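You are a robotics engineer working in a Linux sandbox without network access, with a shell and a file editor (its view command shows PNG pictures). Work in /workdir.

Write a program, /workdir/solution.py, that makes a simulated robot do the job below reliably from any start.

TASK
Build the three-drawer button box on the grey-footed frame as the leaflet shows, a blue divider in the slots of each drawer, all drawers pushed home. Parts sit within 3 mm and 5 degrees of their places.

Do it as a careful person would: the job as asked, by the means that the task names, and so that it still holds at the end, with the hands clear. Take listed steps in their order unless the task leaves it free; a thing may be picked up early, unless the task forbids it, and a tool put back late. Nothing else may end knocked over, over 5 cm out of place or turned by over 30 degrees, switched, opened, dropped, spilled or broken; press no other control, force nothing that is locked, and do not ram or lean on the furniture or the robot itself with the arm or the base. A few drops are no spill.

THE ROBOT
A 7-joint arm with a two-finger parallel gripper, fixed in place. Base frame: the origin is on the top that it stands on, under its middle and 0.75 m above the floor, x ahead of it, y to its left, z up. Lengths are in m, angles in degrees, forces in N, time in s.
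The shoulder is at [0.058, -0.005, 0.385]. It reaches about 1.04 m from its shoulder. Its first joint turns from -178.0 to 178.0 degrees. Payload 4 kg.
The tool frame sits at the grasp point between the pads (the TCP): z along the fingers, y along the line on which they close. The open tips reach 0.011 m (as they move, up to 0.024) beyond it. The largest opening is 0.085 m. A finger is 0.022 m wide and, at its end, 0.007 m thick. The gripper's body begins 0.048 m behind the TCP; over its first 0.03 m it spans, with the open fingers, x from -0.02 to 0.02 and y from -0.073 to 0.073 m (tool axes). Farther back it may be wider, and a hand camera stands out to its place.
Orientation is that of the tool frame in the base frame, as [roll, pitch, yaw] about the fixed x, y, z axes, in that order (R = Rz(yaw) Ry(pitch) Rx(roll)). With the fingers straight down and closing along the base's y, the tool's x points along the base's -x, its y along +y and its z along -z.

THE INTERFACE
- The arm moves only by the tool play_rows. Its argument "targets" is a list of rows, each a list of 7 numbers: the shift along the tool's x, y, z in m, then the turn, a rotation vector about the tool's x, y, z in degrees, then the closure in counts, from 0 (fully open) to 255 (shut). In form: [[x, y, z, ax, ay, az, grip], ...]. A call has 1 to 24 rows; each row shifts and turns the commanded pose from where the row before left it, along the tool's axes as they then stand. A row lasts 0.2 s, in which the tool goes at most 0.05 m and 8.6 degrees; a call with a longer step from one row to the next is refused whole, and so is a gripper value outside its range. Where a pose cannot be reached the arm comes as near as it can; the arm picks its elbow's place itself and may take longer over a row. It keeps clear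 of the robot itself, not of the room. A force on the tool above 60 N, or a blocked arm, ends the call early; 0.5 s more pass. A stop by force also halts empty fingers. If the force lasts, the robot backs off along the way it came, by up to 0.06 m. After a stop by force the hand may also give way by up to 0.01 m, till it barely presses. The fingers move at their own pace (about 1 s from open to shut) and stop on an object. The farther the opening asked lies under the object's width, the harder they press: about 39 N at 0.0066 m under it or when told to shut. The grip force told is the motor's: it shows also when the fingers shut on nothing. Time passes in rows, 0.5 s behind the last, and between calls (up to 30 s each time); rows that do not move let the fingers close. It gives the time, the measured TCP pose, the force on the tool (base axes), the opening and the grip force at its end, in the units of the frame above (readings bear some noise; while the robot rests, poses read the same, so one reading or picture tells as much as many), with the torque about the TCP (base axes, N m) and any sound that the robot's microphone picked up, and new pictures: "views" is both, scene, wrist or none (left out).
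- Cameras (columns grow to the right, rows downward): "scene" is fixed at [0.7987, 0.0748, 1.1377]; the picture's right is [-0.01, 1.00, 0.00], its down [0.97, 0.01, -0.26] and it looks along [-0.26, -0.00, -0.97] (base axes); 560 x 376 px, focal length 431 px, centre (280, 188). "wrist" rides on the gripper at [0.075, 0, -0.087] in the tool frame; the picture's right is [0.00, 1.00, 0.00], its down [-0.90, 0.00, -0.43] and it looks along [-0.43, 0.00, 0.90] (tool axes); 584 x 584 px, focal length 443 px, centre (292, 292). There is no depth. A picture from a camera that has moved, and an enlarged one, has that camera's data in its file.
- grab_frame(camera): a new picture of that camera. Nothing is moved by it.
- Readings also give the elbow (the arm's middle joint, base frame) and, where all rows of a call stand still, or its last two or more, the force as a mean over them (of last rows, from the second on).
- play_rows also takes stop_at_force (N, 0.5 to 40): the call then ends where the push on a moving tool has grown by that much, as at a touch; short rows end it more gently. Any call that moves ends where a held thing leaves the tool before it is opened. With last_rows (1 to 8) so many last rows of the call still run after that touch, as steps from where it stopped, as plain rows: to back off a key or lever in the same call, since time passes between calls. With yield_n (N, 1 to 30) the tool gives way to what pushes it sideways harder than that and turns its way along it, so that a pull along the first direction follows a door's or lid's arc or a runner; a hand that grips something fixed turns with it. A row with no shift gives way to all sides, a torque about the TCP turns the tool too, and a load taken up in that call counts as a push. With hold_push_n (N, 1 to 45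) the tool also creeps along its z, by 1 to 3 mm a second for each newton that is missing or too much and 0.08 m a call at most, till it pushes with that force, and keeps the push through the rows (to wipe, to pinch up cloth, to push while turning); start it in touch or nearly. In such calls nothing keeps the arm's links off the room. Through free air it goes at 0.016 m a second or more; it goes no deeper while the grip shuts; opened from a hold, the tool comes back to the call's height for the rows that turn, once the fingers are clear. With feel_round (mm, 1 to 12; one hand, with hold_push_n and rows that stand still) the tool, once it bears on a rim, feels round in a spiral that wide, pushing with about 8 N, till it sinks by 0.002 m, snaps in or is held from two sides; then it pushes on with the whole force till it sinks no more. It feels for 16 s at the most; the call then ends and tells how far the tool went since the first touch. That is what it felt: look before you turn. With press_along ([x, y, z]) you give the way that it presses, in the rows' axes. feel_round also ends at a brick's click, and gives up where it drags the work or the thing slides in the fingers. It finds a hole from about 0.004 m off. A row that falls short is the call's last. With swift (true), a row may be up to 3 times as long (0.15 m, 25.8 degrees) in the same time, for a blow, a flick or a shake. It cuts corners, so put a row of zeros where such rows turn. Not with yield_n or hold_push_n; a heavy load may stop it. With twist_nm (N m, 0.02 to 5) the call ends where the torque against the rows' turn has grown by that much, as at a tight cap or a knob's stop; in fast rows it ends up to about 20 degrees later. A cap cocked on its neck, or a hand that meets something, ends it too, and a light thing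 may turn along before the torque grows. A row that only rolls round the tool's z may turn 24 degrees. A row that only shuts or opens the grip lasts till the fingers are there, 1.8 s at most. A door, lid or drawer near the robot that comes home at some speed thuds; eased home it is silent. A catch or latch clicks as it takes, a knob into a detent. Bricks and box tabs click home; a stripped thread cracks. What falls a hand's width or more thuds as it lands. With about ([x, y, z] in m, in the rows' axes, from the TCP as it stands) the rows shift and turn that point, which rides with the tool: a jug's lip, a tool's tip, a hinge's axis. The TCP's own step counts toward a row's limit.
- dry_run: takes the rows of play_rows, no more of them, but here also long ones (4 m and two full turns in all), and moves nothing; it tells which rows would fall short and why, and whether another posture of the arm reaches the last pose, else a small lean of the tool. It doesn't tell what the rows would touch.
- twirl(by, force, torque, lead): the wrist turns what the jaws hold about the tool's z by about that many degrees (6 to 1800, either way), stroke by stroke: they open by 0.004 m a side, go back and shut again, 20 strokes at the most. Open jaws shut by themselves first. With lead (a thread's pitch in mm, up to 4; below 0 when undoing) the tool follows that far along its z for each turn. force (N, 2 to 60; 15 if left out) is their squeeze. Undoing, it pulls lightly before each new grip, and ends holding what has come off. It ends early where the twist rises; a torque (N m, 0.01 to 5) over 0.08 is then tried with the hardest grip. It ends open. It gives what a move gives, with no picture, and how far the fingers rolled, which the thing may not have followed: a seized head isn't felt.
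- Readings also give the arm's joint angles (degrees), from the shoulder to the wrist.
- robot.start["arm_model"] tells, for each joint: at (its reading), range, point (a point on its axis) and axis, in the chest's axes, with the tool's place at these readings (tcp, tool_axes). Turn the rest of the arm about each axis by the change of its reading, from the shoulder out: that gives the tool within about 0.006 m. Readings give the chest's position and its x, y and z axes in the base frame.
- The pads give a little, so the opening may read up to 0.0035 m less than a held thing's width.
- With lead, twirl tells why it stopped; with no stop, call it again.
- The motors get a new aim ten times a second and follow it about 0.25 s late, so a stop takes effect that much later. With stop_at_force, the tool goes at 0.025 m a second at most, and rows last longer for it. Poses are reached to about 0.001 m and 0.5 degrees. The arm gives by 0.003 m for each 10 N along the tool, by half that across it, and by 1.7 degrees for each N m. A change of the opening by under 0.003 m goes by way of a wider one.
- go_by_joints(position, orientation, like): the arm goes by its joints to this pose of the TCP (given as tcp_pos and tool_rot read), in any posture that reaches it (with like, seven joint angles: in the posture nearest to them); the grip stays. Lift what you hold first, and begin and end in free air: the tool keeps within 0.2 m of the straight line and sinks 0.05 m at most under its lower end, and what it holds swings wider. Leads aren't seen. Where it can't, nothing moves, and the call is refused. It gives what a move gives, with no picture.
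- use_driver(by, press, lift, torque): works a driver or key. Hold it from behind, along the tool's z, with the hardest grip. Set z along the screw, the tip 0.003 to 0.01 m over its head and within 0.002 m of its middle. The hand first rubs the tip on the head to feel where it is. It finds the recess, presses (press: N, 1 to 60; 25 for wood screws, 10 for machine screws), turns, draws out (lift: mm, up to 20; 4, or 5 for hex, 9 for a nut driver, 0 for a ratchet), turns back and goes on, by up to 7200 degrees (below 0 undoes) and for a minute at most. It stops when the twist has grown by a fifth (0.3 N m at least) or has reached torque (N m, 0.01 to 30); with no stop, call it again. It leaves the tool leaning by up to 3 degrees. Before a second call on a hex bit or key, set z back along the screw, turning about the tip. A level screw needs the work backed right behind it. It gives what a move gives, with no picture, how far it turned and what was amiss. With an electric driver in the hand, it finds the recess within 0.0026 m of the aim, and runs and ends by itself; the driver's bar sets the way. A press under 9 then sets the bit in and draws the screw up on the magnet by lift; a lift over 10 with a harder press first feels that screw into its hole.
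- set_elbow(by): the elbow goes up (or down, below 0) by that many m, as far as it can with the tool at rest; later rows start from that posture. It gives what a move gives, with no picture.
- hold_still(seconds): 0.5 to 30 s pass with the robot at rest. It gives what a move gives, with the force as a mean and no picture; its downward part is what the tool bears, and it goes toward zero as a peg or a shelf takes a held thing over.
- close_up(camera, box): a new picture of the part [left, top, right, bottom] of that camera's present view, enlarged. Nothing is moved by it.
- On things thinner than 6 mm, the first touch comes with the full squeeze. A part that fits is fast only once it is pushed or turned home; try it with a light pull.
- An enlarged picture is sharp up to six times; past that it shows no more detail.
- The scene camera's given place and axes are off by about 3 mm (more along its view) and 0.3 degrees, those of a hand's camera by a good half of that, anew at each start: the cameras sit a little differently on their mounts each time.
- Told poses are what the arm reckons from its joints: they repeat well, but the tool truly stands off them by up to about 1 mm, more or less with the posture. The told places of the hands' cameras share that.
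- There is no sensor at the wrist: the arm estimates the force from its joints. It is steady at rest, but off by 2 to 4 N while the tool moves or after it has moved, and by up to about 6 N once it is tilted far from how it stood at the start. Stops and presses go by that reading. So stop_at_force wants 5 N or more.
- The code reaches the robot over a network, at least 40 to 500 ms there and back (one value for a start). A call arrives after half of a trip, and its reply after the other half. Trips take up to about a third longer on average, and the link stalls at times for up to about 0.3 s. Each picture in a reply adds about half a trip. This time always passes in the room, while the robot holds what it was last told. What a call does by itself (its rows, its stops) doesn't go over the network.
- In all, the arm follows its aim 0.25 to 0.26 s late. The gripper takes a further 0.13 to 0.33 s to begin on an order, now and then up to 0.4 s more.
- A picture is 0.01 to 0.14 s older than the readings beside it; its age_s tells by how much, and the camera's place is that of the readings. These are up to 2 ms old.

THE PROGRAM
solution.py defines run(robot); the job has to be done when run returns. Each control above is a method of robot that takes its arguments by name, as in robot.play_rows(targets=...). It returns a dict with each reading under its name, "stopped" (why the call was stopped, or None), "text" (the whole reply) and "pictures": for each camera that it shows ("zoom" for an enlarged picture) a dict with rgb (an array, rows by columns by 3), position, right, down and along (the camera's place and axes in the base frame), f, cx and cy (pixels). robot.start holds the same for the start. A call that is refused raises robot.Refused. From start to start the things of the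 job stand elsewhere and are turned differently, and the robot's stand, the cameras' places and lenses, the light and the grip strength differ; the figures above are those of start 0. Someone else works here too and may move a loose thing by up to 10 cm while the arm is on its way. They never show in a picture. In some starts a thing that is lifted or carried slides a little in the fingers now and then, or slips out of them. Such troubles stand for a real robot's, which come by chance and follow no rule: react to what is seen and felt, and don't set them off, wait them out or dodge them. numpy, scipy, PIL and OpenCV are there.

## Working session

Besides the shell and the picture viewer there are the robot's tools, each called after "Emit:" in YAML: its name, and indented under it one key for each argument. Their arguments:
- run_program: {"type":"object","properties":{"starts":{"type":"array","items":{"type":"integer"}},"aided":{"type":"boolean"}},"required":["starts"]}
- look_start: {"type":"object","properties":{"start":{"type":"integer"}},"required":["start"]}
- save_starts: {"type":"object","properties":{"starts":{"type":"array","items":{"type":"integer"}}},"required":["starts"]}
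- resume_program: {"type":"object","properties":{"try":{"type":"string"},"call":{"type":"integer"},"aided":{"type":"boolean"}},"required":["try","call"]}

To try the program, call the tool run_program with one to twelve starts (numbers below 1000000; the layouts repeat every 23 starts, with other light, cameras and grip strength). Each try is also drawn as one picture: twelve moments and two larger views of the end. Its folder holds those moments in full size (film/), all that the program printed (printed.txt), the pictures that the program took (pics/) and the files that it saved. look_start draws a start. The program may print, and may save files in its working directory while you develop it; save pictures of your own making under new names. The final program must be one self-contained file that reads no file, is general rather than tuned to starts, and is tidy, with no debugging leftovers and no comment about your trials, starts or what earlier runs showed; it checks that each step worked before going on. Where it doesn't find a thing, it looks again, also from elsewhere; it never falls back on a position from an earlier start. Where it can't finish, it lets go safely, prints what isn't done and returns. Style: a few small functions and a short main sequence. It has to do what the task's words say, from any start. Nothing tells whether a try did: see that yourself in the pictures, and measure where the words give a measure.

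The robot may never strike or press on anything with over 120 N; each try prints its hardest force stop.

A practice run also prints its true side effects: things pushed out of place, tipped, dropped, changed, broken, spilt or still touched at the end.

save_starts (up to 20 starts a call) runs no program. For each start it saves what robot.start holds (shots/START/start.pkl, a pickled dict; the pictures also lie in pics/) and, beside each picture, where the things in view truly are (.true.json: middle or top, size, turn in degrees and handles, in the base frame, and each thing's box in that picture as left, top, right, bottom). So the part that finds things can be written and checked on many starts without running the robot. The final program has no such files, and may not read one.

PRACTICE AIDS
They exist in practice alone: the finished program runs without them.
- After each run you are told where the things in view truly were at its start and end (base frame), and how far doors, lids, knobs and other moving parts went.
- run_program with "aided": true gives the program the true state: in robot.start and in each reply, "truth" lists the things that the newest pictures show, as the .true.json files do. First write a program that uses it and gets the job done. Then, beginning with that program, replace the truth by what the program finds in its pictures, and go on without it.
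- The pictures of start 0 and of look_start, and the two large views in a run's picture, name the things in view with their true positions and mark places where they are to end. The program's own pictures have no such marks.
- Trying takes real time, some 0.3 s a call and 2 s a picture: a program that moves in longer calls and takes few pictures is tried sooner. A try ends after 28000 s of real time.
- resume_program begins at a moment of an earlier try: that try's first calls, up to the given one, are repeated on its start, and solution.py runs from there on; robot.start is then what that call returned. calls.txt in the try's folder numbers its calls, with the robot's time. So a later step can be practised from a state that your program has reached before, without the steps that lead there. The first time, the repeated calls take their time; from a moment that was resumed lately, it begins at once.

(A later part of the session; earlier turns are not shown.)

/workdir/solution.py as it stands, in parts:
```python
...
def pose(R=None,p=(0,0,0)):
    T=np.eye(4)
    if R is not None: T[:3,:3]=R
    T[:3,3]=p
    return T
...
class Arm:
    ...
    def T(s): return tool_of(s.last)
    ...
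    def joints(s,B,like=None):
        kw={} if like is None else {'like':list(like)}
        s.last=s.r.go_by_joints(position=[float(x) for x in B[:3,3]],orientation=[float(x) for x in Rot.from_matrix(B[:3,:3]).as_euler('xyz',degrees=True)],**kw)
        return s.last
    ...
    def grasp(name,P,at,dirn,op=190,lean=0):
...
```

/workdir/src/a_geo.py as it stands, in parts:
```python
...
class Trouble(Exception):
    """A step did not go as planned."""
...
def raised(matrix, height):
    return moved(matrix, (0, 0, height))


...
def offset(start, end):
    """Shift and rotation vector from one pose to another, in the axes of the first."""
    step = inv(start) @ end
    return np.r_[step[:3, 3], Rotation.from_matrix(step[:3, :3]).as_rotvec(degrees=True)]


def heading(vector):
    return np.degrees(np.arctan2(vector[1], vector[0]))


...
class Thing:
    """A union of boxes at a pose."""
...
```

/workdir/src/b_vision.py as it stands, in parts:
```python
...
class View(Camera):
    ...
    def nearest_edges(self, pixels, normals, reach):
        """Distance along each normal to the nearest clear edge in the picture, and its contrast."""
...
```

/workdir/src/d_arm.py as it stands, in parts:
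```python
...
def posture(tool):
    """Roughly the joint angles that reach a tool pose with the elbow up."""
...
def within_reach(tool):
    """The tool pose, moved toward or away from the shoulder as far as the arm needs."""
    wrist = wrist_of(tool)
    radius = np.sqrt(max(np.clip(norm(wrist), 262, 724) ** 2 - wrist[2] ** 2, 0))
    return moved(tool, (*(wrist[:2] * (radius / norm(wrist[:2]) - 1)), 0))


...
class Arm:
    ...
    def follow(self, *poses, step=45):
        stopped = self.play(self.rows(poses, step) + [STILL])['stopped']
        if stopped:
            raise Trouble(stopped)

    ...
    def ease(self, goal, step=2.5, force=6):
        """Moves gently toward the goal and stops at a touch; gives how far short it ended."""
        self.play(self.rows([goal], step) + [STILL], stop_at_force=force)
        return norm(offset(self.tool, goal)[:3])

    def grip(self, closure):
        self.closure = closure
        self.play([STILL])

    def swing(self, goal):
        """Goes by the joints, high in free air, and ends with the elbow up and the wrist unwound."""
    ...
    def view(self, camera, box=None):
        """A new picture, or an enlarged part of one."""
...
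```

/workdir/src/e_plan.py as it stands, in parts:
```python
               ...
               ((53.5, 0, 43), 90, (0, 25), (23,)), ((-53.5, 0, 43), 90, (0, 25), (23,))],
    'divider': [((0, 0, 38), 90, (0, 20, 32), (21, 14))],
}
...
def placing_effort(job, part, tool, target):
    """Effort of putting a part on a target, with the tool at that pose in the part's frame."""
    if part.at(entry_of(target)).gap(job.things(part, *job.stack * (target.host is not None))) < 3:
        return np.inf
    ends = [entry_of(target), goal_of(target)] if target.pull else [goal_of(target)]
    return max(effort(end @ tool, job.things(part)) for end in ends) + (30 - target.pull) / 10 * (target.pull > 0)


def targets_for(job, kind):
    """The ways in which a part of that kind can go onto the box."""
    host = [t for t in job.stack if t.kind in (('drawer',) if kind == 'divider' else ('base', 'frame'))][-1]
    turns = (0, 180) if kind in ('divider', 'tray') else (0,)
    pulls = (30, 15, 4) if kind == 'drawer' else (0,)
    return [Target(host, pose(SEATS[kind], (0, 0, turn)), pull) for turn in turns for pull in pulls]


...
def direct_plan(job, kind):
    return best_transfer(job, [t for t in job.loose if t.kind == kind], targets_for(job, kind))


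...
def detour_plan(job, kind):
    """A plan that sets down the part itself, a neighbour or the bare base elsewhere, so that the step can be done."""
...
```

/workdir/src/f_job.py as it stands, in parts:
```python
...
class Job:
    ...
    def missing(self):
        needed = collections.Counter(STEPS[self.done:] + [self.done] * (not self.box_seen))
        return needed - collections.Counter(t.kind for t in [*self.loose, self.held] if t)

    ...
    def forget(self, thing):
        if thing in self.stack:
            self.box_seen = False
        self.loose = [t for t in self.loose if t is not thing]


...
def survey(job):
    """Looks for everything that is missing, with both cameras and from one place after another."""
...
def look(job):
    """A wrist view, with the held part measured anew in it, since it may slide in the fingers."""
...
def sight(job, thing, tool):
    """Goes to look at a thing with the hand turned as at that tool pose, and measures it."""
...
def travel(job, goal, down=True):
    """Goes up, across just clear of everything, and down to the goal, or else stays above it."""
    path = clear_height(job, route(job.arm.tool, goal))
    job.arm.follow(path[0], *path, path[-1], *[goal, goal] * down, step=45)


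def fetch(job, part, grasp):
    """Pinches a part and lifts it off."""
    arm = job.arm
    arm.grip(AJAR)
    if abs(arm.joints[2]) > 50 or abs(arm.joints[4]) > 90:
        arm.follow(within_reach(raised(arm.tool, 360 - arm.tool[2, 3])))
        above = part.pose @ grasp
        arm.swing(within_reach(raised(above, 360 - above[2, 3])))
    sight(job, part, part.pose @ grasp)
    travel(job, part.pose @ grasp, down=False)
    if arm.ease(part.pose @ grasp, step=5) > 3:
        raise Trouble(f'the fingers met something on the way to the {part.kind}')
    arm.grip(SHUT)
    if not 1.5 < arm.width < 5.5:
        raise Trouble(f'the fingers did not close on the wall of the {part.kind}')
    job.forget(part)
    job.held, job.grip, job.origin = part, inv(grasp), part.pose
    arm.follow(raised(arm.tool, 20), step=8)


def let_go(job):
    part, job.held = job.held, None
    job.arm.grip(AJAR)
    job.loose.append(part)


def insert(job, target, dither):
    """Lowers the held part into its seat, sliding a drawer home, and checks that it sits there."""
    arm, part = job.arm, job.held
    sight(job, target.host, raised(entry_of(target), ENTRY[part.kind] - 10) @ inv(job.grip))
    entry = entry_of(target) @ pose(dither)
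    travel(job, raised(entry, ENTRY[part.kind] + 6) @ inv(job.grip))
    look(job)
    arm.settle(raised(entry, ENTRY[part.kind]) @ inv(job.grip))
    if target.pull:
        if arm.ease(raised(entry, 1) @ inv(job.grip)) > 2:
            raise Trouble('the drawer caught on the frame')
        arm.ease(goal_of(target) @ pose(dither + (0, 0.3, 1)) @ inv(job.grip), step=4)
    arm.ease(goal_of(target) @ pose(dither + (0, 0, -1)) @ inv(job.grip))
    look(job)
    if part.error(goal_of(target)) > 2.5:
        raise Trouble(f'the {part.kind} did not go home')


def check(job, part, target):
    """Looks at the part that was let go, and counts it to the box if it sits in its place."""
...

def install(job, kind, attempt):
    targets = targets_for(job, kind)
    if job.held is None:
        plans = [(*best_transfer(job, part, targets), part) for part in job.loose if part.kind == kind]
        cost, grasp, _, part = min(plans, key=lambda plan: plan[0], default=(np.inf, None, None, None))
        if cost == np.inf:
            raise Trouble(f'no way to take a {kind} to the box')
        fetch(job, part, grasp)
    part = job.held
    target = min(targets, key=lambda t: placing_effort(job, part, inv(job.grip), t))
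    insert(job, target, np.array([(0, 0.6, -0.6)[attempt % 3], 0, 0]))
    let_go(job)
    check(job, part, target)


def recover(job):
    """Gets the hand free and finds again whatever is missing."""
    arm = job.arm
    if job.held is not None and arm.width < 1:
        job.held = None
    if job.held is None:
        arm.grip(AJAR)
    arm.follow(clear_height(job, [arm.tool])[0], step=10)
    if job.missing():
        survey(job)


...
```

```bash
cd /workdir; python3 - <<'E'
s=open('src/e_plan.py').read()
s=s.replace("(0, 20, 32), (21, 14))","(0, 20, 32), (21, 14, 9))")
open('src/e_plan.py','w').write(s)
s=open('src/f_job.py').read()
a=s.index('def fetch('); b=s.index('def insert(')
s=s[:a]+'''def fetch(job, part, grasp):
    """Pinches a part and lifts it off."""
    arm = job.arm
    arm.grip(AJAR)
    if abs(arm.joints[2]) > 50 or abs(arm.joints[4]) > 90:
        arm.follow(within_reach(raised(arm.tool, 360 - arm.tool[2, 3])))
        above = part.pose @ grasp.opened
        arm.swing(within_reach(raised(above, 360 - above[2, 3])))
    sight(job, part, raised(part.pose @ grasp.opened, 20))
    travel(job, part.pose @ grasp.opened, down=False)
    if arm.ease(part.pose @ grasp.opened, step=5) > 3:
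        raise Trouble(f'the fingers met something on the way to the {part.kind}')
    arm.grip(SHUT)
    if not 1.5 < arm.width < 5.5 + norm(offset(grasp.opened, grasp.closed)[3:]) / 3:
        raise Trouble(f'the fingers did not close on the wall of the {part.kind}')
    job.forget(part)
    job.held, job.grip, job.origin = part, inv(grasp.closed), part.pose
    arm.follow(raised(arm.tool, 20), step=8)


def let_go(job):
    part, job.held = job.held, None
    part.pose = job.arm.tool @ job.grip
    job.arm.grip(AJAR)
    if part not in job.stack:
        job.loose.append(part)


def set_down(job, place):
    """Puts the held part on the table."""
    travel(job, raised(place, 25) @ inv(job.grip))
    look(job)
    job.arm.ease(raised(place, -1) @ inv(job.grip))
    let_go(job)


'''+s[b:]
a=s.index('def install('); b=s.index('def recover(')
s=s[:a]+'''def install(job, kind, attempt):
    """One step of the leaflet."""
    if job.held is None:
        plan = direct_plan(job, kind)
        if plan.part is None:
            survey(job)
            plan = detour_plan(job, kind)
            if plan.part is not None:
                fetch(job, plan.part, plan.grasp)
                set_down(job, plan.target.seat)
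                plan = direct_plan(job, kind)
        if plan.part is None:
            raise Trouble(f'no way to take a {kind} to the box')
        fetch(job, plan.part, plan.grasp)
    part = job.held
    target = min(targets_for(job, kind), key=lambda t: placing_effort(job, part, inv(job.grip), t))
    insert(job, target, np.array([(0, 0.6, -0.6)[attempt % 3], 0, 0]))
    let_go(job)
    check(job, part, target)


'''+s[b:]
open('src/f_job.py','w').write(s)
E
cat > dev/debug.py <<'E'


# ================= DEBUG LAYER (development builds only) =================
import pickle as _pk, time as _tm, sys as _sy
np.set_printoptions(suppress=True, precision=1, linewidth=200)
_S = {'n': 0, 'clock': 0, 'calls': 0, 't0': _tm.time(), 'log': [], 'job': None}
def _p(*a): print(f"[{_S['clock']:6.1f} c{_S['calls']}]", *a)
def _ps(T):
    return f"{T[:3,3]} yaw {heading(T[:3,0]):.2f} tilt {np.degrees(T[2,0]):.2f},{np.degrees(T[2,1]):.2f}"
class _Proxy:
    def __init__(s, r): s._r = r; s.start = r.start; s.Refused = r.Refused
    def __getattr__(s, name):
        f = getattr(s._r, name)
        def g(**kw):
            _S['calls'] += 1
            try: r = f(**kw)
            except s.Refused as e:
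                _p('REFUSED', name, str(e)[:200]); _S['log'].append((name, kw, e.args)); raise
            _S['log'].append((name, kw, r)); _S['clock'] = r.get('clock', _S['clock']); _S['last'] = r
            if r.get('stopped'): _p('   STOP', r['stopped'][:150], r.get('force'), r.get('tcp_pos'), r.get('joint angles'))
            extra = [l for l in r['text'].split('\n') if any(w in l.lower() for w in ('sound', 'heard', 'thud', 'click', 'short'))]
            if extra: _p('   TEXT', extra)
            return r
        return g
_view0 = Arm.view
def _view(self, camera, box=None):
    v = _view0(self, camera, box); r = _S['last']['pictures']
    _S['n'] += 1; v.n = _S['n']; v.canvas = cv2.resize((r['zoom'] if box else r[camera])['rgb'][..., ::-1], None, fx=1.5, fy=1.5, interpolation=cv2.INTER_CUBIC)
    if not _S.get('quiet'): cv2.imwrite(f'v{v.n:03d}.jpg', v.canvas)
    return v
Arm.view = _view
def _draw(view, t, others):
    px, nm, _ = view.sight(t, pose(), others)
    if len(px) and not _S.get('quiet'):
        miss, c = view.nearest_edges(px, nm, 2)
        for p, ok in zip(px, (abs(miss) < 1) & (c > 0.015)):
            cv2.circle(view.canvas, tuple(np.round((p * 1.5 + .25) * 4).astype(int)), 4, (0, 255, 0) if ok else (0, 0, 255), -1, cv2.LINE_AA, 2)
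        cv2.imwrite(f'v{view.n:03d}.jpg', view.canvas)
    return len(px)
_locate0, _identify0 = locate, identify
def locate(view, thing, reach, others=(), slack=RESTING, pivot=None):
    t = _locate0(view, thing, reach, others, slack, pivot)
    who = _sy._getframe(1).f_code.co_name
    if who != 'identify' and (t.share > 0 or who != 'refresh') and not (who == 'look' and reach[0] > 10 and t.share < .6):
        n = _draw(view, t, others) if who != 'refresh' or t.share > GOOD else t.surplus / (t.share - .45 + 1e-9)
        if who != 'refresh' or n > 60:
            d = offset(thing.pose, t.pose) if pivot is None else offset(pivot, t.pose @ inv(thing.pose) @ pivot)
            _p(f'   v{view.n} {who} {t.kind} share {t.share:.2f} n {n:.0f} d {d[:3]} {np.round(d[3:],2).tolist()}', _ps(t.pose) if who != 'look' else '')
    return t
def identify(view, spot, rests, others=(), reach=30):
    t = _identify0(view, spot, rests, others, reach); n = _draw(view, t, others)
    _p(f'   v{view.n} identify {t.kind} share {t.share:.2f} n {n}', _ps(t.pose)); return t
_ease0 = Arm.ease
def _ease(self, goal, *a, **k):
    d0 = offset(self.tool, goal); r = _ease0(self, goal, *a, **k)
    d = offset(self.tool, goal); _p(f"   ease {norm(d0[:3]):.0f} left {goal[:3,3]-self.tool[:3,3]} {d[3:]} F {_S['last']['force']}"); return r
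Arm.ease = _ease
def _trace(name, show):
    f = globals()[name]
    def g(job, *a, **k):
        _S['job'] = job; _p(name, show(job, *a, **k)); return f(job, *a, **k)
    globals()[name] = g
_trace('fetch', lambda j, p, g: f"{p.kind} {p.pose[:2,3]} at {g.closed[:3,3]} lean {np.degrees(np.arcsin(g.closed[2,0])):.0f} roll {norm(offset(g.opened,g.closed)[3:]):.0f} joints {j.arm.joints}")
_trace('insert', lambda j, t, d: f"{j.held.kind} pull {t.pull} dither {d} w {j.arm.width:.1f} joints {j.arm.joints}")
_trace('let_go', lambda j: f"joints {j.arm.joints} ideal {posture(j.arm.tool)}")
_trace('survey', lambda j: dict(j.missing()))
_trace('park', lambda j, *a: a)
_trace('set_down', lambda j, p: _ps(p))
_err0 = Thing.error
def _err(self, where):
    e = _err0(self, where); d = offset(where, self.pose); _p(f'   {_sy._getframe(1).f_code.co_name} error {self.kind} {e:.1f} {d[:3]} {d[3:]}'); return e
Thing.error = _err
_run0 = run
def run(robot):
    try: _run0(_Proxy(robot))
    finally:
        _p('END real', round(_tm.time() - _S['t0']), 'done', _S['job'].done if _S['job'] else None)
        if not _S.get('quiet'): _pk.dump((robot.start, _S['log']), open('log.pkl', 'wb'))
E
cat > dev/build.sh <<'E'
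#!/bin/bash
cd /workdir; cat src/*.py > solution.py; [ "$1" = final ] || cat dev/debug.py $1 >> solution.py; python3 -c "import solution" && wc -l solution.py; rm -rf __pycache__
E
chmod +x dev/build.sh; dev/build.sh; df -h /workdir | tail -1
```

```text
1039 solution.py
/dev/vda        252G  1.9G   80G   3% /
```

Emit:
run_program:
  starts: [0]

```text
start 0: the program ran to its end; ended at 237 s after 177 calls; force stops 0; side effects: none; picture: runs/009_start0/film.png
truly, at the start (base frame, m): grey-footed drawer frame middle [0.453, 0.131, 0.033], turned -33.0 degrees; white drawer frame middle [0.282, 0.015, 0.029], turned 152.0 degrees; white drawer frame middle [0.251, -0.193, 0.029], turned 133.0 degrees; white top tray middle [0.077, -0.293, 0.013], turned -152.0 degrees; frosted drawer middle [0.649, 0.378, 0.022], turned -132.0 degrees; blue divider middle [0.535, 0.25, 0.025], turned 45.0 degrees; frosted drawer middle [0.565, -0.033, 0.022], turned -59.0 degrees; blue divider middle [0.564, 0.278, 0.025], turned 45.0 degrees; frosted drawer middle [0.709, 0.15, 0.022], turned 7.0 degrees; blue divider middle [0.592, 0.306, 0.025], turned 45.0 degrees
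truly, at the end (base frame, m): grey-footed drawer frame middle [0.453, 0.131, 0.033], turned -33.0 degrees; white drawer frame middle [0.282, 0.015, 0.029], turned 152.0 degrees; white drawer frame middle [0.251, -0.193, 0.029], turned 133.0 degrees; white top tray middle [0.077, -0.293, 0.013], turned -152.0 degrees; frosted drawer middle [0.649, 0.378, 0.022], turned -132.0 degrees; blue divider middle [0.535, 0.25, 0.025], turned 45.0 degrees; frosted drawer middle [0.565, -0.033, 0.022], turned -59.0 degrees; blue divider middle [0.564, 0.278, 0.025], turned 45.0 degrees; frosted drawer middle [0.709, 0.15, 0.022], turned 7.0 degrees; blue divider middle [0.592, 0.306, 0.025], turned 45.0 degrees
.8] at [-37.  -56.5  44. ] lean 0 roll 0 joints [ -7.   29.6  -5.4 100.1   3.4  50.9 -59.1]
[ 198.3 c141]    v118 sight drawer share 0.00 n 0 d [0. 0. 0.] [-0.0, 0.0, -0.0] [572.4 -27.8   2. ] yaw -59.06 tilt -0.15,-0.44
drawer: the drawer is not where it was
[ 200.2 c143] survey {'drawer': 1}
[ 203.6 c146]    v120 identify frame share 0.00 n 0 [564. -28.   0.] yaw 0.00 tilt 0.00,0.00
[ 203.6 c147]    v121 identify frame share 0.00 n 0 [268. 180.   0.] yaw 0.00 tilt 0.00,0.00
[ 203.6 c148]    v122 identify frame share 0.00 n 0 [284. 252.   0.] yaw 0.00 tilt 0.00,0.00
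[ 203.6 c149]    v123 identify frame share 0.00 n 0 [204. 132.   0.] yaw 0.00 tilt 0.00,0.00
[ 205.9 c151]    v125 identify drawer share 0.96 n 451 [572.4 -27.7   2. ] yaw -59.06 tilt -0.16,-0.44
[ 205.9 c151] fetch drawer [572.4 -27.7] at [-37.  -56.5  44. ] lean 0 roll 0 joints [ -6.9  29.7  -5.2  99.9   3.4  51.1 -58.5]
[ 213.5 c154]    v126 sight drawer share 0.00 n 0 d [0. 0. 0.] [0.0, 0.0, -0.0] [572.4 -27.7   2. ] yaw -59.06 tilt -0.16,-0.44
drawer: the drawer is not where it was
[ 215.4 c156] survey {'drawer': 1}
[ 218.8 c159]    v128 identify frame share 0.00 n 0 [564. -28.   0.] yaw 0.00 tilt 0.00,0.00
[ 218.8 c160]    v129 identify frame share 0.00 n 0 [268. 180.   0.] yaw 0.00 tilt 0.00,0.00
[ 218.8 c161]    v130 identify frame share 0.00 n 0 [284. 252.   0.] yaw 0.00 tilt 0.00,0.00
[ 218.8 c162]    v131 identify frame share 0.00 n 0 [204. 140.   0.] yaw 0.00 tilt 0.00,0.00
[ 221.2 c164]    v133 identify drawer share 0.97 n 451 [572.4 -27.8   2. ] yaw -59.07 tilt -0.17,-0.45
[ 221.2 c164] fetch drawer [572.4 -27.8] at [-37.  -56.5  44. ] lean 0 roll 0 joints [ -6.7  29.5  -4.9 100.4   3.1  50.5 -58.8]
[ 228.9 c167]    v134 sight drawer share 0.00 n 0 d [ 0.  0. -0.] [-0.0, 0.0, -0.0] [572.4 -27.8   2. ] yaw -59.07 tilt -0.17,-0.45
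drawer: the drawer is not where it was
[ 230.8 c169] survey {'drawer': 1}
[ 234.2 c172]    v136 identify frame share 0.00 n 0 [564. -28.   0.] yaw 0.00 tilt 0.00,0.00
[ 234.2 c173]    v137 identify frame share 0.00 n 0 [268. 180.   0.] yaw 0.00 tilt 0.00,0.00
[ 234.2 c174]    v138 identify frame share 0.00 n 0 [204. 140.   0.] yaw 0.00 tilt 0.00,0.00
[ 234.2 c175]    v139 identify frame share 0.00 n 0 [284. 252.   0.] yaw 0.00 tilt 0.00,0.00
[ 236.5 c177]    v141 identify drawer share 0.96 n 451 [572.4 -27.7   2. ] yaw -59.05 tilt -0.17,-0.46
Not done: drawer, divider, frame, drawer, divider, frame, drawer, divider, tray
[ 236.5 c177] END real 344 done 0
```

```bash
cd /workdir && wc -l src/*.py dev/*.py && cat src/a_geo.py src/b_vision.py
```

```text
  166 src/a_geo.py
  139 src/b_vision.py
   77 src/c_survey.py
  146 src/d_arm.py
  149 src/e_plan.py
  284 src/f_job.py
   51 dev/base.py
   18 dev/col.py
   78 dev/debug.py
   29 dev/e1.py
   35 dev/e2.py
   38 dev/e3.py
  154 dev/geo.py
    4 dev/load.py
   13 dev/mont.py
   14 dev/overview.py
   19 dev/stand.py
   29 dev/stand2.py
   38 dev/tp1.py
   11 dev/tv1.py
   31 dev/tv2.py
   12 dev/tv3.py
   16 dev/tv4.py
   15 dev/tv5.py
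 1566 total
"""Builds the three-drawer button box. Lengths are in mm, angles in degrees, poses are 4x4 matrices."""
import collections
import copy
import functools
import itertools

import cv2
import numpy as np
from numpy.linalg import inv, norm
from scipy.spatial.transform import Rotation


class Trouble(Exception):
    """A step did not go as planned."""


class Lost(Trouble):
    """A thing is not where it was last seen."""


# ---------------------------------------------------------------- geometry

def pose(position=(0, 0, 0), turn=(0, 0, 0)):
    """The pose with that position and rotation vector."""
    matrix = np.eye(4)
    matrix[:3, :3] = Rotation.from_rotvec(np.array(turn, float), degrees=True).as_matrix()
    matrix[:3, 3] = position
    return matrix


def spin(yaw):
    return pose(turn=(0, 0, yaw))


def moved(matrix, shift):
    result = matrix.copy()
    result[:3, 3] += shift
    return result


def raised(matrix, height):
    return moved(matrix, (0, 0, height))


def apply(matrix, points):
    return np.asarray(points) @ matrix[:3, :3].T + matrix[:3, 3]


def offset(start, end):
    """Shift and rotation vector from one pose to another, in the axes of the first."""
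    step = inv(start) @ end
    return np.r_[step[:3, 3], Rotation.from_matrix(step[:3, :3]).as_rotvec(degrees=True)]


def heading(vector):
    return np.degrees(np.arctan2(vector[1], vector[0]))


def wrap(angle):
    return (angle + 180) % 360 - 180


def block(x, y, z, mirror=''):
    """Boxes as [low corner, high corner]: the given one and its mirror images along the named axes."""
    signs = itertools.product(*[(1, -1) if axis in mirror else (1,) for axis in 'xyz'])
    return [np.sort(np.array([x, y, z], float).T * sign, axis=0) for sign in signs]


def carcass(height):
    return (block((56, 70), (46, 60), (0, height), 'xy') + block((56, 60), (-46, 46), (0, height), 'x')
            + block((-56, 56), (57, 60), (0, height)) + block((-56, 56), (-60, 57), (0, 4)))


# Each shape has its origin in the middle of its underside and its front toward -y.
SHAPES = {
    'frame': carcass(50),
    'base': carcass(50) + block((-74, 74), (-60, 64), (-8, 0)),
    'tray': carcass(26) + block((-56, 56), (-60, -57), (4, 26)),
    'drawer': (block((52, 55), (-58, 58), (0, 43), 'x') + block((-52, 52), (55, 58), (0, 43), 'y')
               + block((-52, 52), (-55, 55), (0, 3)) + block((1.8, 4.7), (49, 55), (3, 30), 'xy')
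               + block((-22, 22), (-73, -58), (28.5, 31.5)) + block((-22, 22), (-76, -73), (15, 31.5))),
    'divider': block((-1.6, 1.6), (-54.3, 54.3), (3, 38)) + block((-1.6, 1.6), (-51.3, 51.3), (0, 3)),
    'rack': block((-55, 55), (-40, 40), (0, 18)),
    'leaflet': block((-210, 210), (0, 1), (0, 305)),
    'stand': block((-95, 125), (-130, 227), (0, 105)) + block((-105, -5), (122, 222), (0, 1200)),
}
PEGS = block((60, 66), (50, 56), (50, 58), 'xy')

# The leaflet's steps, and each part's place in the frame or drawer that takes it.
STEPS = ['drawer', 'divider', 'frame', 'drawer', 'divider', 'frame', 'drawer', 'divider', 'tray']
SEATS = {'drawer': (0, -1, 4), 'divider': (0, 0, 3), 'frame': (0, 0, 50), 'tray': (0, 0, 50)}

# SHAPES[n] is the box as a whole after n steps.
SHAPES[0] = SHAPES['base']
for done, part_kind in enumerate(STEPS):
    place = np.array(SEATS[part_kind]) + (0, 0, done // 3 * 50) + np.array(SEATS['drawer']) * (part_kind == 'divider')
    SHAPES[done + 1] = SHAPES[done] + [box + place for box in SHAPES[part_kind]]


@functools.cache
def edge_points(kind):
    """Points on the edges of a shape, and the direction of the edge at each."""
    boxes, spacing = np.array(SHAPES[kind]), {'divider': 2, 'leaflet': 8}.get(kind, 4)
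    points, axes = [], []
    for corners, axis in itertools.product(boxes, range(3)):
        length = corners[1, axis] - corners[0, axis]
        count = int(length // spacing) or int(length > 2.5)
        for u, v, k in itertools.product((0, 1), (0, 1), range(count)):
            points.append(corners[0] + np.roll([(k + 0.5) / count, u, v], axis) * (corners[1] - corners[0]))
            axes.append(axis)
    points, axes, unit = np.array(points), np.array(axes), np.eye(3)
    filled = 0
    for u, v in itertools.product((0.1, -0.1), repeat=2):
        probe = (points + u * unit[(axes + 1) % 3] + v * unit[(axes + 2) % 3])[:, None]
        filled = filled + ((probe > boxes[:, 0]) & (probe < boxes[:, 1])).all(2).any(1)
    return points[filled % 2 == 1], unit[axes[filled % 2 == 1]]


class Thing:
    """A union of boxes at a pose."""

    def __init__(self, kind, where, boxes=None):
        self.kind, self.pose = kind, where
        self.boxes = np.array(SHAPES[kind] + PEGS * (kind in ('frame', 'base')) if boxes is None else boxes)

    def at(self, where):
        return Thing(self.kind, where, self.boxes)

    def grown(self, margin):
        return Thing(self.kind, self.pose, self.boxes + np.array([[-1], [1]]) * margin)

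    @property
    def middle(self):
        return apply(self.pose, (self.boxes.min((0, 1)) + self.boxes.max((0, 1))) / 2)

    def error(self, where):
        """How far its worst corner is from where it would be at that pose."""
        corners = self.boxes.reshape(-1, 3)
        return norm(apply(self.pose, corners) - apply(where, corners), axis=1).max()

    def hides(self, points, eye):
        """Which of the points it hides from the eye."""
        local = inv(self.pose)
        start = apply(local, points)[:, None]
        ray = apply(local, eye) - start + 1e-9
        low, high = (self.boxes[:, 0] + 0.1 - start) / ray, (self.boxes[:, 1] - 0.1 - start) / ray
        enter, leave = np.minimum(low, high).max(2), np.maximum(low, high).min(2)
        return ((enter < leave) & (leave > 0) & (enter < 1)).any(1)

    def gap(self, others):
        """Least clearance to the other things, by separating axes; below 0 where they overlap."""
        least, mine = np.inf, self.pose[:3, :3].T
        for other in others:
            theirs = other.pose[:3, :3].T
            axes = np.vstack([mine, theirs, np.cross(mine[:, None], theirs).reshape(9, 3)])
            size = norm(axes, axis=1, keepdims=True)
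            axes = (axes / (size + 1e-9))[size[:, 0] > 0.02]
            (a, span_a), (b, span_b) = self.shadows(axes), other.shadows(axes)
            least = min(least, (abs(a[:, None] - b) - span_a[:, None] - span_b).max(2).min())
        return least

    def shadows(self, axes):
        """Middle and half length of each box along each of the axes."""
        low, high = self.boxes[:, 0], self.boxes[:, 1]
        return apply(self.pose, (low + high) / 2) @ axes.T, (high - low) / 2 @ abs(axes @ self.pose[:3, :3]).T


# ---------------------------------------------------------------- fitting shapes to pictures

RESTING = np.array([50, 50, 2, 0.3, 0.3, 50])       # how far a fit may stray from its guess, per axis
FREE = np.full(6, 5.0)
GOOD = 0.65                                         # share of a thing's edge points that a sound fit matches


def sample(image, pixels):
    return cv2.remap(image, pixels.astype(np.float32), None, cv2.INTER_LINEAR)


class Camera:
    """A camera at a pose, with the things known to be in its way."""

    def __init__(self, picture, where, blockers=()):
        self.eye, self.to_camera, self.blockers = where[:3, 3], inv(where), list(blockers)
        self.focal, self.centre = picture['f'], np.array([picture['cx'], picture['cy']]) - 0.5
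        self.size = np.array(picture['rgb'].shape[1::-1])

    def project(self, points):
        local = apply(self.to_camera, points)
        return local[..., :2] / np.maximum(local[..., 2:], 1) * self.focal + self.centre

    def scale(self, point):
        """Pixels per mm at that point."""
        return self.focal / norm(point - self.eye)

    def sight(self, thing, pivot, others=(), stride=1):
        """The thing's visible edge points: pixels, normals, and pixel motion per mm and degree about the pivot."""
        points, directions = (part[::stride] for part in edge_points(thing.kind))
        points, directions = apply(thing.pose, points), directions @ thing.pose[:3, :3].T
        pixels = self.project(points)
        seen = ((pixels > 4) & (pixels < self.size - 5)).all(1)
        for blocker in (thing, *self.blockers, *others):
            seen[seen] = ~blocker.hides(points[seen], self.eye)
        points, pixels = points[seen], pixels[seen]
        along = self.project(points + 0.1 * directions[seen]) - pixels
        normals = along[:, ::-1] * [-1, 1] / (norm(along, axis=1, keepdims=True) + 1e-9)
        axes = pivot[:3, :3].T
        moves = [*axes, *(np.radians(np.cross(axis, points - pivot[:3, 3])) for axis in axes)]
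        return pixels, normals, np.stack([(self.project(points + 0.01 * m) - pixels) / 0.01 for m in moves], 2)


class View(Camera):
    """A camera with its picture, held as brightness and yellowness."""

    def __init__(self, picture, where, blockers=()):
        super().__init__(picture, where, blockers)
        red, green, blue = cv2.split(cv2.GaussianBlur(np.log(picture['rgb'].astype(np.float32) + 12), (0, 0), 0.7))
        self.image, self.fields = np.dstack([(red + green + blue) / 3, (red + green) / 2 - blue]), {}

    def edge_field(self, blur):
        """Edge direction at each pixel as a doubled-angle vector, spread over about so many pixels."""
        level = max(0, round(2 * np.log2(blur / 0.7)))
        if level not in self.fields:
            dx, dy = (cv2.Sobel(self.image, -1, *order) / 8 for order in ((1, 0), (0, 1)))
            field = np.dstack([(dx * dx - dy * dy).sum(2), (2 * dx * dy).sum(2)])
            field /= norm(field, axis=2, keepdims=True) + 0.025 ** 2
            field = cv2.GaussianBlur(field, (0, 0), 0.7 * 2 ** (level / 2))
            self.fields[level] = field / (norm(field, axis=2, keepdims=True) + 0.7 * 2 ** (-level / 3))
        return self.fields[level]

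    def nearest_edges(self, pixels, normals, reach):
        """Distance along each normal to the nearest clear edge in the picture, and its contrast."""
        steps = np.arange(-reach - 1.5, reach + 1.51, 0.5)
        line = pixels[:, None] + steps[:, None] * normals[:, None]
        profile = sum(sample(self.image, line + k * normals[:, None, ::-1] * [-1, 1]) for k in (-1.5, 0, 1.5)) / 3
        slope = norm(profile[:, 2:] - profile[:, :-2], axis=2)
        before, here, after, steps = slope[:, :-2], slope[:, 1:-1], slope[:, 2:], steps[2:-2]
        merit = ((here > before) & (here >= after)) * np.minimum(here, 0.06) * np.exp(-1.4 * (steps / reach) ** 2)
        best = np.arange(len(pixels)), merit.argmax(1)
        fine = 0.25 * (before - after)[best] / np.minimum((before - 2 * here + after)[best], -1e-9)
        return steps[best[1]] + np.clip(fine, -0.5, 0.5), here[best] * (merit[best] > 0)


def shifted(thing, pivot, motion):
    return thing.at(pivot @ pose(motion[:3], motion[3:]) @ inv(pivot) @ thing.pose)


def strides(thing, step):
    """Shifts and turns that move the thing's edges by about that step."""
    return step * np.repeat([1, 120 / np.ptp(thing.boxes, (0, 1)).max()], 3)


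def scan(view, thing, pivot, reach, step, others=()):
    """Tries a grid of motions about the pivot; gives the best score and its match."""
    pixels, normals, motion = view.sight(thing, pivot, others, 3 if step > 3 else 1)
    if len(pixels) < 8:
        return 0, thing
    counts = np.round(reach / strides(thing, step) + 0.3).astype(int)
    grid = np.array(list(itertools.product(*[np.arange(-n, n + 1) for n in counts]))) * strides(thing, step)
    tried = pixels + (grid @ motion.reshape(-1, 6).T).reshape(len(grid), -1, 2)
    wanted = np.c_[normals[:, 0] ** 2 - normals[:, 1] ** 2, 2 * normals[:, 0] * normals[:, 1]]
    field = view.edge_field(0.6 * step * view.scale(thing.middle))
    scores = sample(field, tried).reshape(len(grid), -1) @ wanted.ravel() / (len(pixels) + 8)
    return scores.max(), shifted(thing, pivot, grid[scores.argmax()])


def polish(view, thing, pivot, slack, others=()):
    """Fits all six axes to the nearest edges; the result tells its share and surplus of matched edge points."""
    total = np.zeros(6)
    for reach in (4, 3, 3, 2.5, 2.5, 2, 2, 2):
        fitted = shifted(thing, pivot, total)
        pixels, normals, motion = view.sight(fitted, pivot, others)
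        if len(pixels) < 25:
            fitted.share, fitted.surplus = 0, -np.inf
            return fitted
        miss, contrast = view.nearest_edges(pixels, normals, reach)
        weight = np.clip(contrast / 0.04 - 0.25, 0, 1) / (1 + (3 * miss / reach) ** 2) ** 2
        rate = np.einsum('ni,nij->nj', normals, motion)
        total += np.linalg.solve(rate.T * weight @ rate + np.diag(slack ** -2),
                                 rate.T @ (weight * miss) - total / slack ** 2)
    fitted.share = np.mean((abs(miss) < 1) & (contrast > 0.015))
    fitted.surplus = (fitted.share - 0.45) * len(pixels)
    return fitted


def locate(view, thing, reach, others=(), slack=RESTING, pivot=None):
    """Coarse-to-fine fit of a thing that is within that reach (three shifts, three turns) of its pose."""
    reach, step = np.array(reach, float), max(reach) / 4
    pivot = pose(thing.middle) if pivot is None else pivot
    finest = max(0.5, 1.2 / view.scale(thing.middle))
    while step > 1.2 * finest:
        thing = scan(view, thing, pivot, reach, step, others)[1]
        reach, step = np.minimum(reach, strides(thing, 1.5 * step)), step / 2.5
    return polish(view, scan(view, thing, pivot, reach, finest, others)[1], pivot, slack, others)


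def identify(view, spot, rests, others=(), reach=30):
    """The best fit near a spot on the table among things at rest, each tried at every yaw."""
    fits, step = [], min(reach / 7, 6)
    for thing in rests:
        turned = [thing.at(pose((*spot[:2], 0), (0, 0, yaw)) @ thing.pose) for yaw in range(0, 360, 15)]
        found = [scan(view, t, pose(t.middle), (reach, reach, 0, 0, 0, 6), step, others) for t in turned]
        found.sort(key=lambda pair: -pair[0])
        fits += [locate(view, t, strides(t, 2 * step) * [1, 1, 0, 0, 0, 1], others) for _, t in found[:4]]
    return max(fits, key=lambda t: t.surplus)
```

```bash
cd /workdir && cat src/c_survey.py src/d_arm.py
```

```text
# ---------------------------------------------------------------- finding things on the table

CELL = 8
GRID = np.stack(np.meshgrid(np.arange(-500, 1200, CELL), np.arange(-900, 1100, CELL), [0.0]), -1)[:, :, 0]
LEANING = pose((0, -76, 0), (-30, 0, 0))                    # the leaflet, about its middle


def colour_levels(view):
    """The yellowness of grey things, and that above which a pixel is wood."""
    yellow = view.image[..., 1]
    level = cv2.threshold(np.clip(128 + 128 * yellow, 0, 255).astype(np.uint8), 0, 1, cv2.THRESH_OTSU)[0] / 128 - 1
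    return np.median(yellow[yellow <= level + 0.01]), level


def materials(view):
    """Per pixel: how much it looks like wood, like something grey, like something blue, and like an edge."""
    yellow, (grey, level) = view.image[..., 1], colour_levels(view)
    maps = np.dstack([yellow >= level, yellow < level, np.clip(grey - yellow - 0.1, 0, 0.3), norm(view.edge_field(1), axis=2)])
    return cv2.GaussianBlur(maps.astype(np.float32), (0, 0), 0.4 * CELL * view.scale(view.eye * [1, 1, 0]))


def table_maps(view, height):
    """The materials as they lie on a level plane at that height."""
    return cv2.split(sample(materials(view), view.project(GRID + [0, 0, height])))


def around(cells, inner, outer):
    """Mean of a map over a ring about each cell."""
    steps = np.arange(-(outer // CELL), outer // CELL + 1) * CELL
    radius = np.hypot(steps, steps[:, None])
    kernel = ((radius >= inner) & (radius <= outer)).astype(np.float32)
    return abs(cv2.filter2D(cells, -1, kernel / kernel.sum(), borderType=cv2.BORDER_CONSTANT))


def peaks(score, least, count):
    top = (score >= cv2.dilate(score, np.ones((13, 13)))) & (score > least)
    return list(GRID[top][np.argsort(-score[top])[:count]])


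def box_spots(view, height=25):
    wood, grey, _, edges = table_maps(view, height)
    return peaks(around(grey, 0, 56) ** 3 * around(wood, 80, 112) * around(edges, 40, 72) ** 0.5, 0.04, 12)


def divider_spots(view):
    wood, _, blue, _ = table_maps(view, 25)
    return peaks(around(blue, 0, 56) * around(wood, 0, 96), 0.0005, 4)


def find_leaflet(view):
    """The leaning sheet: print within its outline and wood along its foot and sides."""
    _, grey, _, edges = table_maps(view, 130)
    spots = peaks(around(grey * edges, 0, 136) * around(grey, 0, 136) ** 2, 0, 3)
    cells = np.vstack([GRID[::2, ::2][norm(GRID[::2, ::2] - spot, axis=2) < 200] for spot in spots])[:, None]
    wood, grey, _, edges = cv2.split(materials(view))
    printed = cv2.GaussianBlur(grey * edges, (0, 0), 20 * view.scale(spots[0]))
    inside = [(x, 0, z) for x in np.linspace(-195, 195, 9) for z in np.linspace(15, 290, 7)]
    outside = [(x, 0, -15) for x in range(-200, 201, 40)] + [(x, 0, z) for x in (-225, 225) for z in range(15, 200, 40)]
    best = []
    for yaw in range(0, 360, 5):
        rest = spin(yaw) @ LEANING
        ray = view.eye - cells[:, 0]
        facing = np.clip(-ray @ rest[:3, 1] / norm(ray, axis=1), 0, 1)
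        score = facing * (sample(printed - 0.1 * grey - wood, view.project(cells + apply(rest, inside))).sum(1)
                          + sample(0.5 * wood - printed, view.project(cells + apply(rest, outside))).sum(1))
        best.append((score.max(), pose(cells[score.argmax(), 0]) @ rest))
    return locate(view, Thing('leaflet', max(best, key=lambda pair: pair[0])[1]), (24, 24, 0, 0, 0, 6))


def blue_only(view, grey):
    """The view with all edges blurred away but those of blue things."""
    keep = cv2.GaussianBlur(cv2.dilate(np.float32(view.image[..., 1] < grey - 0.2), np.ones((13, 13))), (0, 0), 3)
    smooth, result = cv2.GaussianBlur(view.image, (0, 0), 12), copy.copy(view)
    result.image, result.fields = smooth + keep[..., None] * (view.image - smooth), {}
    return result


# ---------------------------------------------------------------- the arm

SHOULDER = np.array([58, -5, 385.0])
UPPER_ARM, FOREARM, WRIST = 420.8, 314.4, 309.5
MOUNT = pose((75, 0, -87), (0, -25.49, 0)) @ spin(90)       # the wrist camera in the tool frame
AJAR, SHUT = 200, 255                                       # closures; ajar is 18 mm
STILL = np.zeros(6)


def pointing(position, direction, lean=0):
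    """Fingers down, the camera side facing that direction, and the fingertips leaning toward it."""
    return pose(position, (0, 0, direction)) @ pose(turn=(180, 0, 0)) @ pose(turn=(0, lean, 0))


def hand(tool, width=18, inner=None):
    """The gripper, its camera and the wrist at that tool pose and opening."""
    half = width / 2
    inner = half if inner is None else inner
    return Thing('hand', tool, block((-11, 11), (inner, half + 15), (-16, 24), 'y')
                 + block((-20, 20), (inner, half + 34), (-38, -16), 'y')
                 + block((-20, 20), (inner, max(64, half + 34)), (-56, -38), 'y') + block((-20, 20), (-64, 64), (-95, -56))
                 + block((-56, 40), (-45, 45), (-360, -90)) + block((40, 102), (-45, 45), (-170, -90))
                 + block((40, 102), (-22, 22), (-90, -78)))


def wrist_of(tool):
    """From the shoulder to the middle of the wrist."""
    return apply(tool, (0, 0, -WRIST)) - SHOULDER


def facing_of(tool):
    return heading(tool[:3, 1]) + 90


def posture(tool):
    """Roughly the joint angles that reach a tool pose with the elbow up."""
    wrist = wrist_of(tool)
    span, bearing = np.clip(norm(wrist), 200, 730), heading(wrist)
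    elbow = np.arccos((span ** 2 - UPPER_ARM ** 2 - FOREARM ** 2) / (2 * UPPER_ARM * FOREARM))
    shoulder = np.arccos(wrist[2] / norm(wrist)) - np.arcsin(FOREARM * np.sin(elbow) / span)
    fingers = (spin(-bearing) @ tool)[:3, 2]
    bend = wrap(np.degrees(np.arctan2(fingers[0], fingers[2]) - shoulder - elbow))
    return np.array([bearing, np.degrees(shoulder), 0, np.degrees(elbow), 0, bend, wrap(facing_of(tool) - bearing)])


def strain(tool):
    """How near a tool pose is to the arm's limits; infinite where it is beyond them."""
    span, joints, lean = norm(wrist_of(tool)), posture(tool), np.degrees(np.arccos(min(1, -tool[2, 2])))
    room = np.array([(span - 262) / 60, (724 - span) / 50, (105 - abs(joints[5])) / 20,
                     (158 - lean / 2 - abs(joints[6])) / 35])
    return np.inf if room.min() < 0 else 2 * (np.clip(1 - room, 0, 1) ** 2).sum()


def within_reach(tool):
    """The tool pose, moved toward or away from the shoulder as far as the arm needs."""
    wrist = wrist_of(tool)
    radius = np.sqrt(max(np.clip(norm(wrist), 262, 724) ** 2 - wrist[2] ** 2, 0))
    return moved(tool, (*(wrist[:2] * (radius / norm(wrist[:2]) - 1)), 0))


def route(start, end):
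    """Tool poses along a straight line, turning the way round that the last joint allows."""
    first, last = posture(start), posture(end)
    turn = last[6] - first[6] + wrap(last[0] - first[0])
    tilt = offset(spin(turn) @ start, end)[3:]
    shift = end[:3, 3] - start[:3, 3]
    count = int(max(norm(shift) / 36, np.hypot(turn, norm(tilt)) / 7.5)) + 1
    return [pose(start[:3, 3] + s * shift, (0, 0, s * turn)) @ moved(start, -start[:3, 3]) @ pose(turn=s * tilt)
            for s in np.arange(count + 1) / count]


class Arm:
    """The robot's controls, with its newest readings."""

    def __init__(self, robot):
        self.robot, self.closure, self.lens = robot, 0, robot.start['pictures']['wrist']
        self.note(robot.start)

    def note(self, reply):
        self.tool = pose(1000 * np.array(reply['tcp_pos']))
        self.tool[:3, :3] = Rotation.from_euler('xyz', reply['tool_rot'], degrees=True).as_matrix()
        self.width, self.joints = 1000 * reply['gripper_width'], np.array(reply['joint angles'])
        return reply

    def play(self, rows, **options):
        """Runs rows of shift and turn; gives the last reply, whose 'stopped' tells of an early end."""
        for first in range(0, len(rows), 24):
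            targets = [[*map(float, row / [1000, 1000, 1000, 1, 1, 1]), self.closure] for row in rows[first:first + 24]]
            reply = self.note(self.robot.play_rows(targets=targets, **options))
            if reply['stopped']:
                break
        return reply

    def rows(self, poses, step):
        """Rows through the poses; a pose given twice makes a pause."""
        rows = []
        for start, end in zip([self.tool, *poses], poses):
            way = offset(start, end)
            count = int(max(norm(way[:3]) / step, norm(way[3:]) / min(8, step))) + 1
            stops = [start @ pose(way[:3] * k / count, way[3:] * k / count) for k in range(count + 1)]
            rows += [offset(a, b) for a, b in zip(stops, stops[1:])]
        return rows

    def follow(self, *poses, step=45):
        stopped = self.play(self.rows(poses, step) + [STILL])['stopped']
        if stopped:
            raise Trouble(stopped)

    def settle(self, goal):
        """Takes out what is left of the way to a near goal."""
        for _ in range(3):
            if abs(offset(self.tool, goal) / [2, 2, 3, 1, 1, 1]).max() > 0.12:
                self.follow(goal, goal)

    def ease(self, goal, step=2.5, force=6):
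        """Moves gently toward the goal and stops at a touch; gives how far short it ended."""
        self.play(self.rows([goal], step) + [STILL], stop_at_force=force)
        return norm(offset(self.tool, goal)[:3])

    def grip(self, closure):
        self.closure = closure
        self.play([STILL])

    def swing(self, goal):
        """Goes by the joints, high in free air, and ends with the elbow up and the wrist unwound."""
        try:
            self.note(self.robot.go_by_joints(
                position=(goal[:3, 3] / 1000).tolist(), like=posture(goal).tolist(),
                orientation=Rotation.from_matrix(goal[:3, :3]).as_euler('xyz', degrees=True).tolist()))
        except self.robot.Refused:
            self.follow(*map(within_reach, route(self.tool, goal)))

    def view(self, camera, box=None):
        """A new picture, or an enlarged part of one."""
        if box is None:
            picture = self.play([STILL], views=camera)['pictures'][camera]
        else:
            picture = self.robot.close_up(camera=camera, box=box)['pictures']['zoom']
        where = self.tool @ MOUNT
        if camera == 'scene':
            where = pose(1000 * np.asarray(picture['position']))
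            axes = np.array([picture['right'], picture['down'], picture['along']])
            where[:3, :3] = Rotation.from_matrix(axes.T).as_matrix()
        return View(picture, where, [hand(self.tool, self.width)])
```

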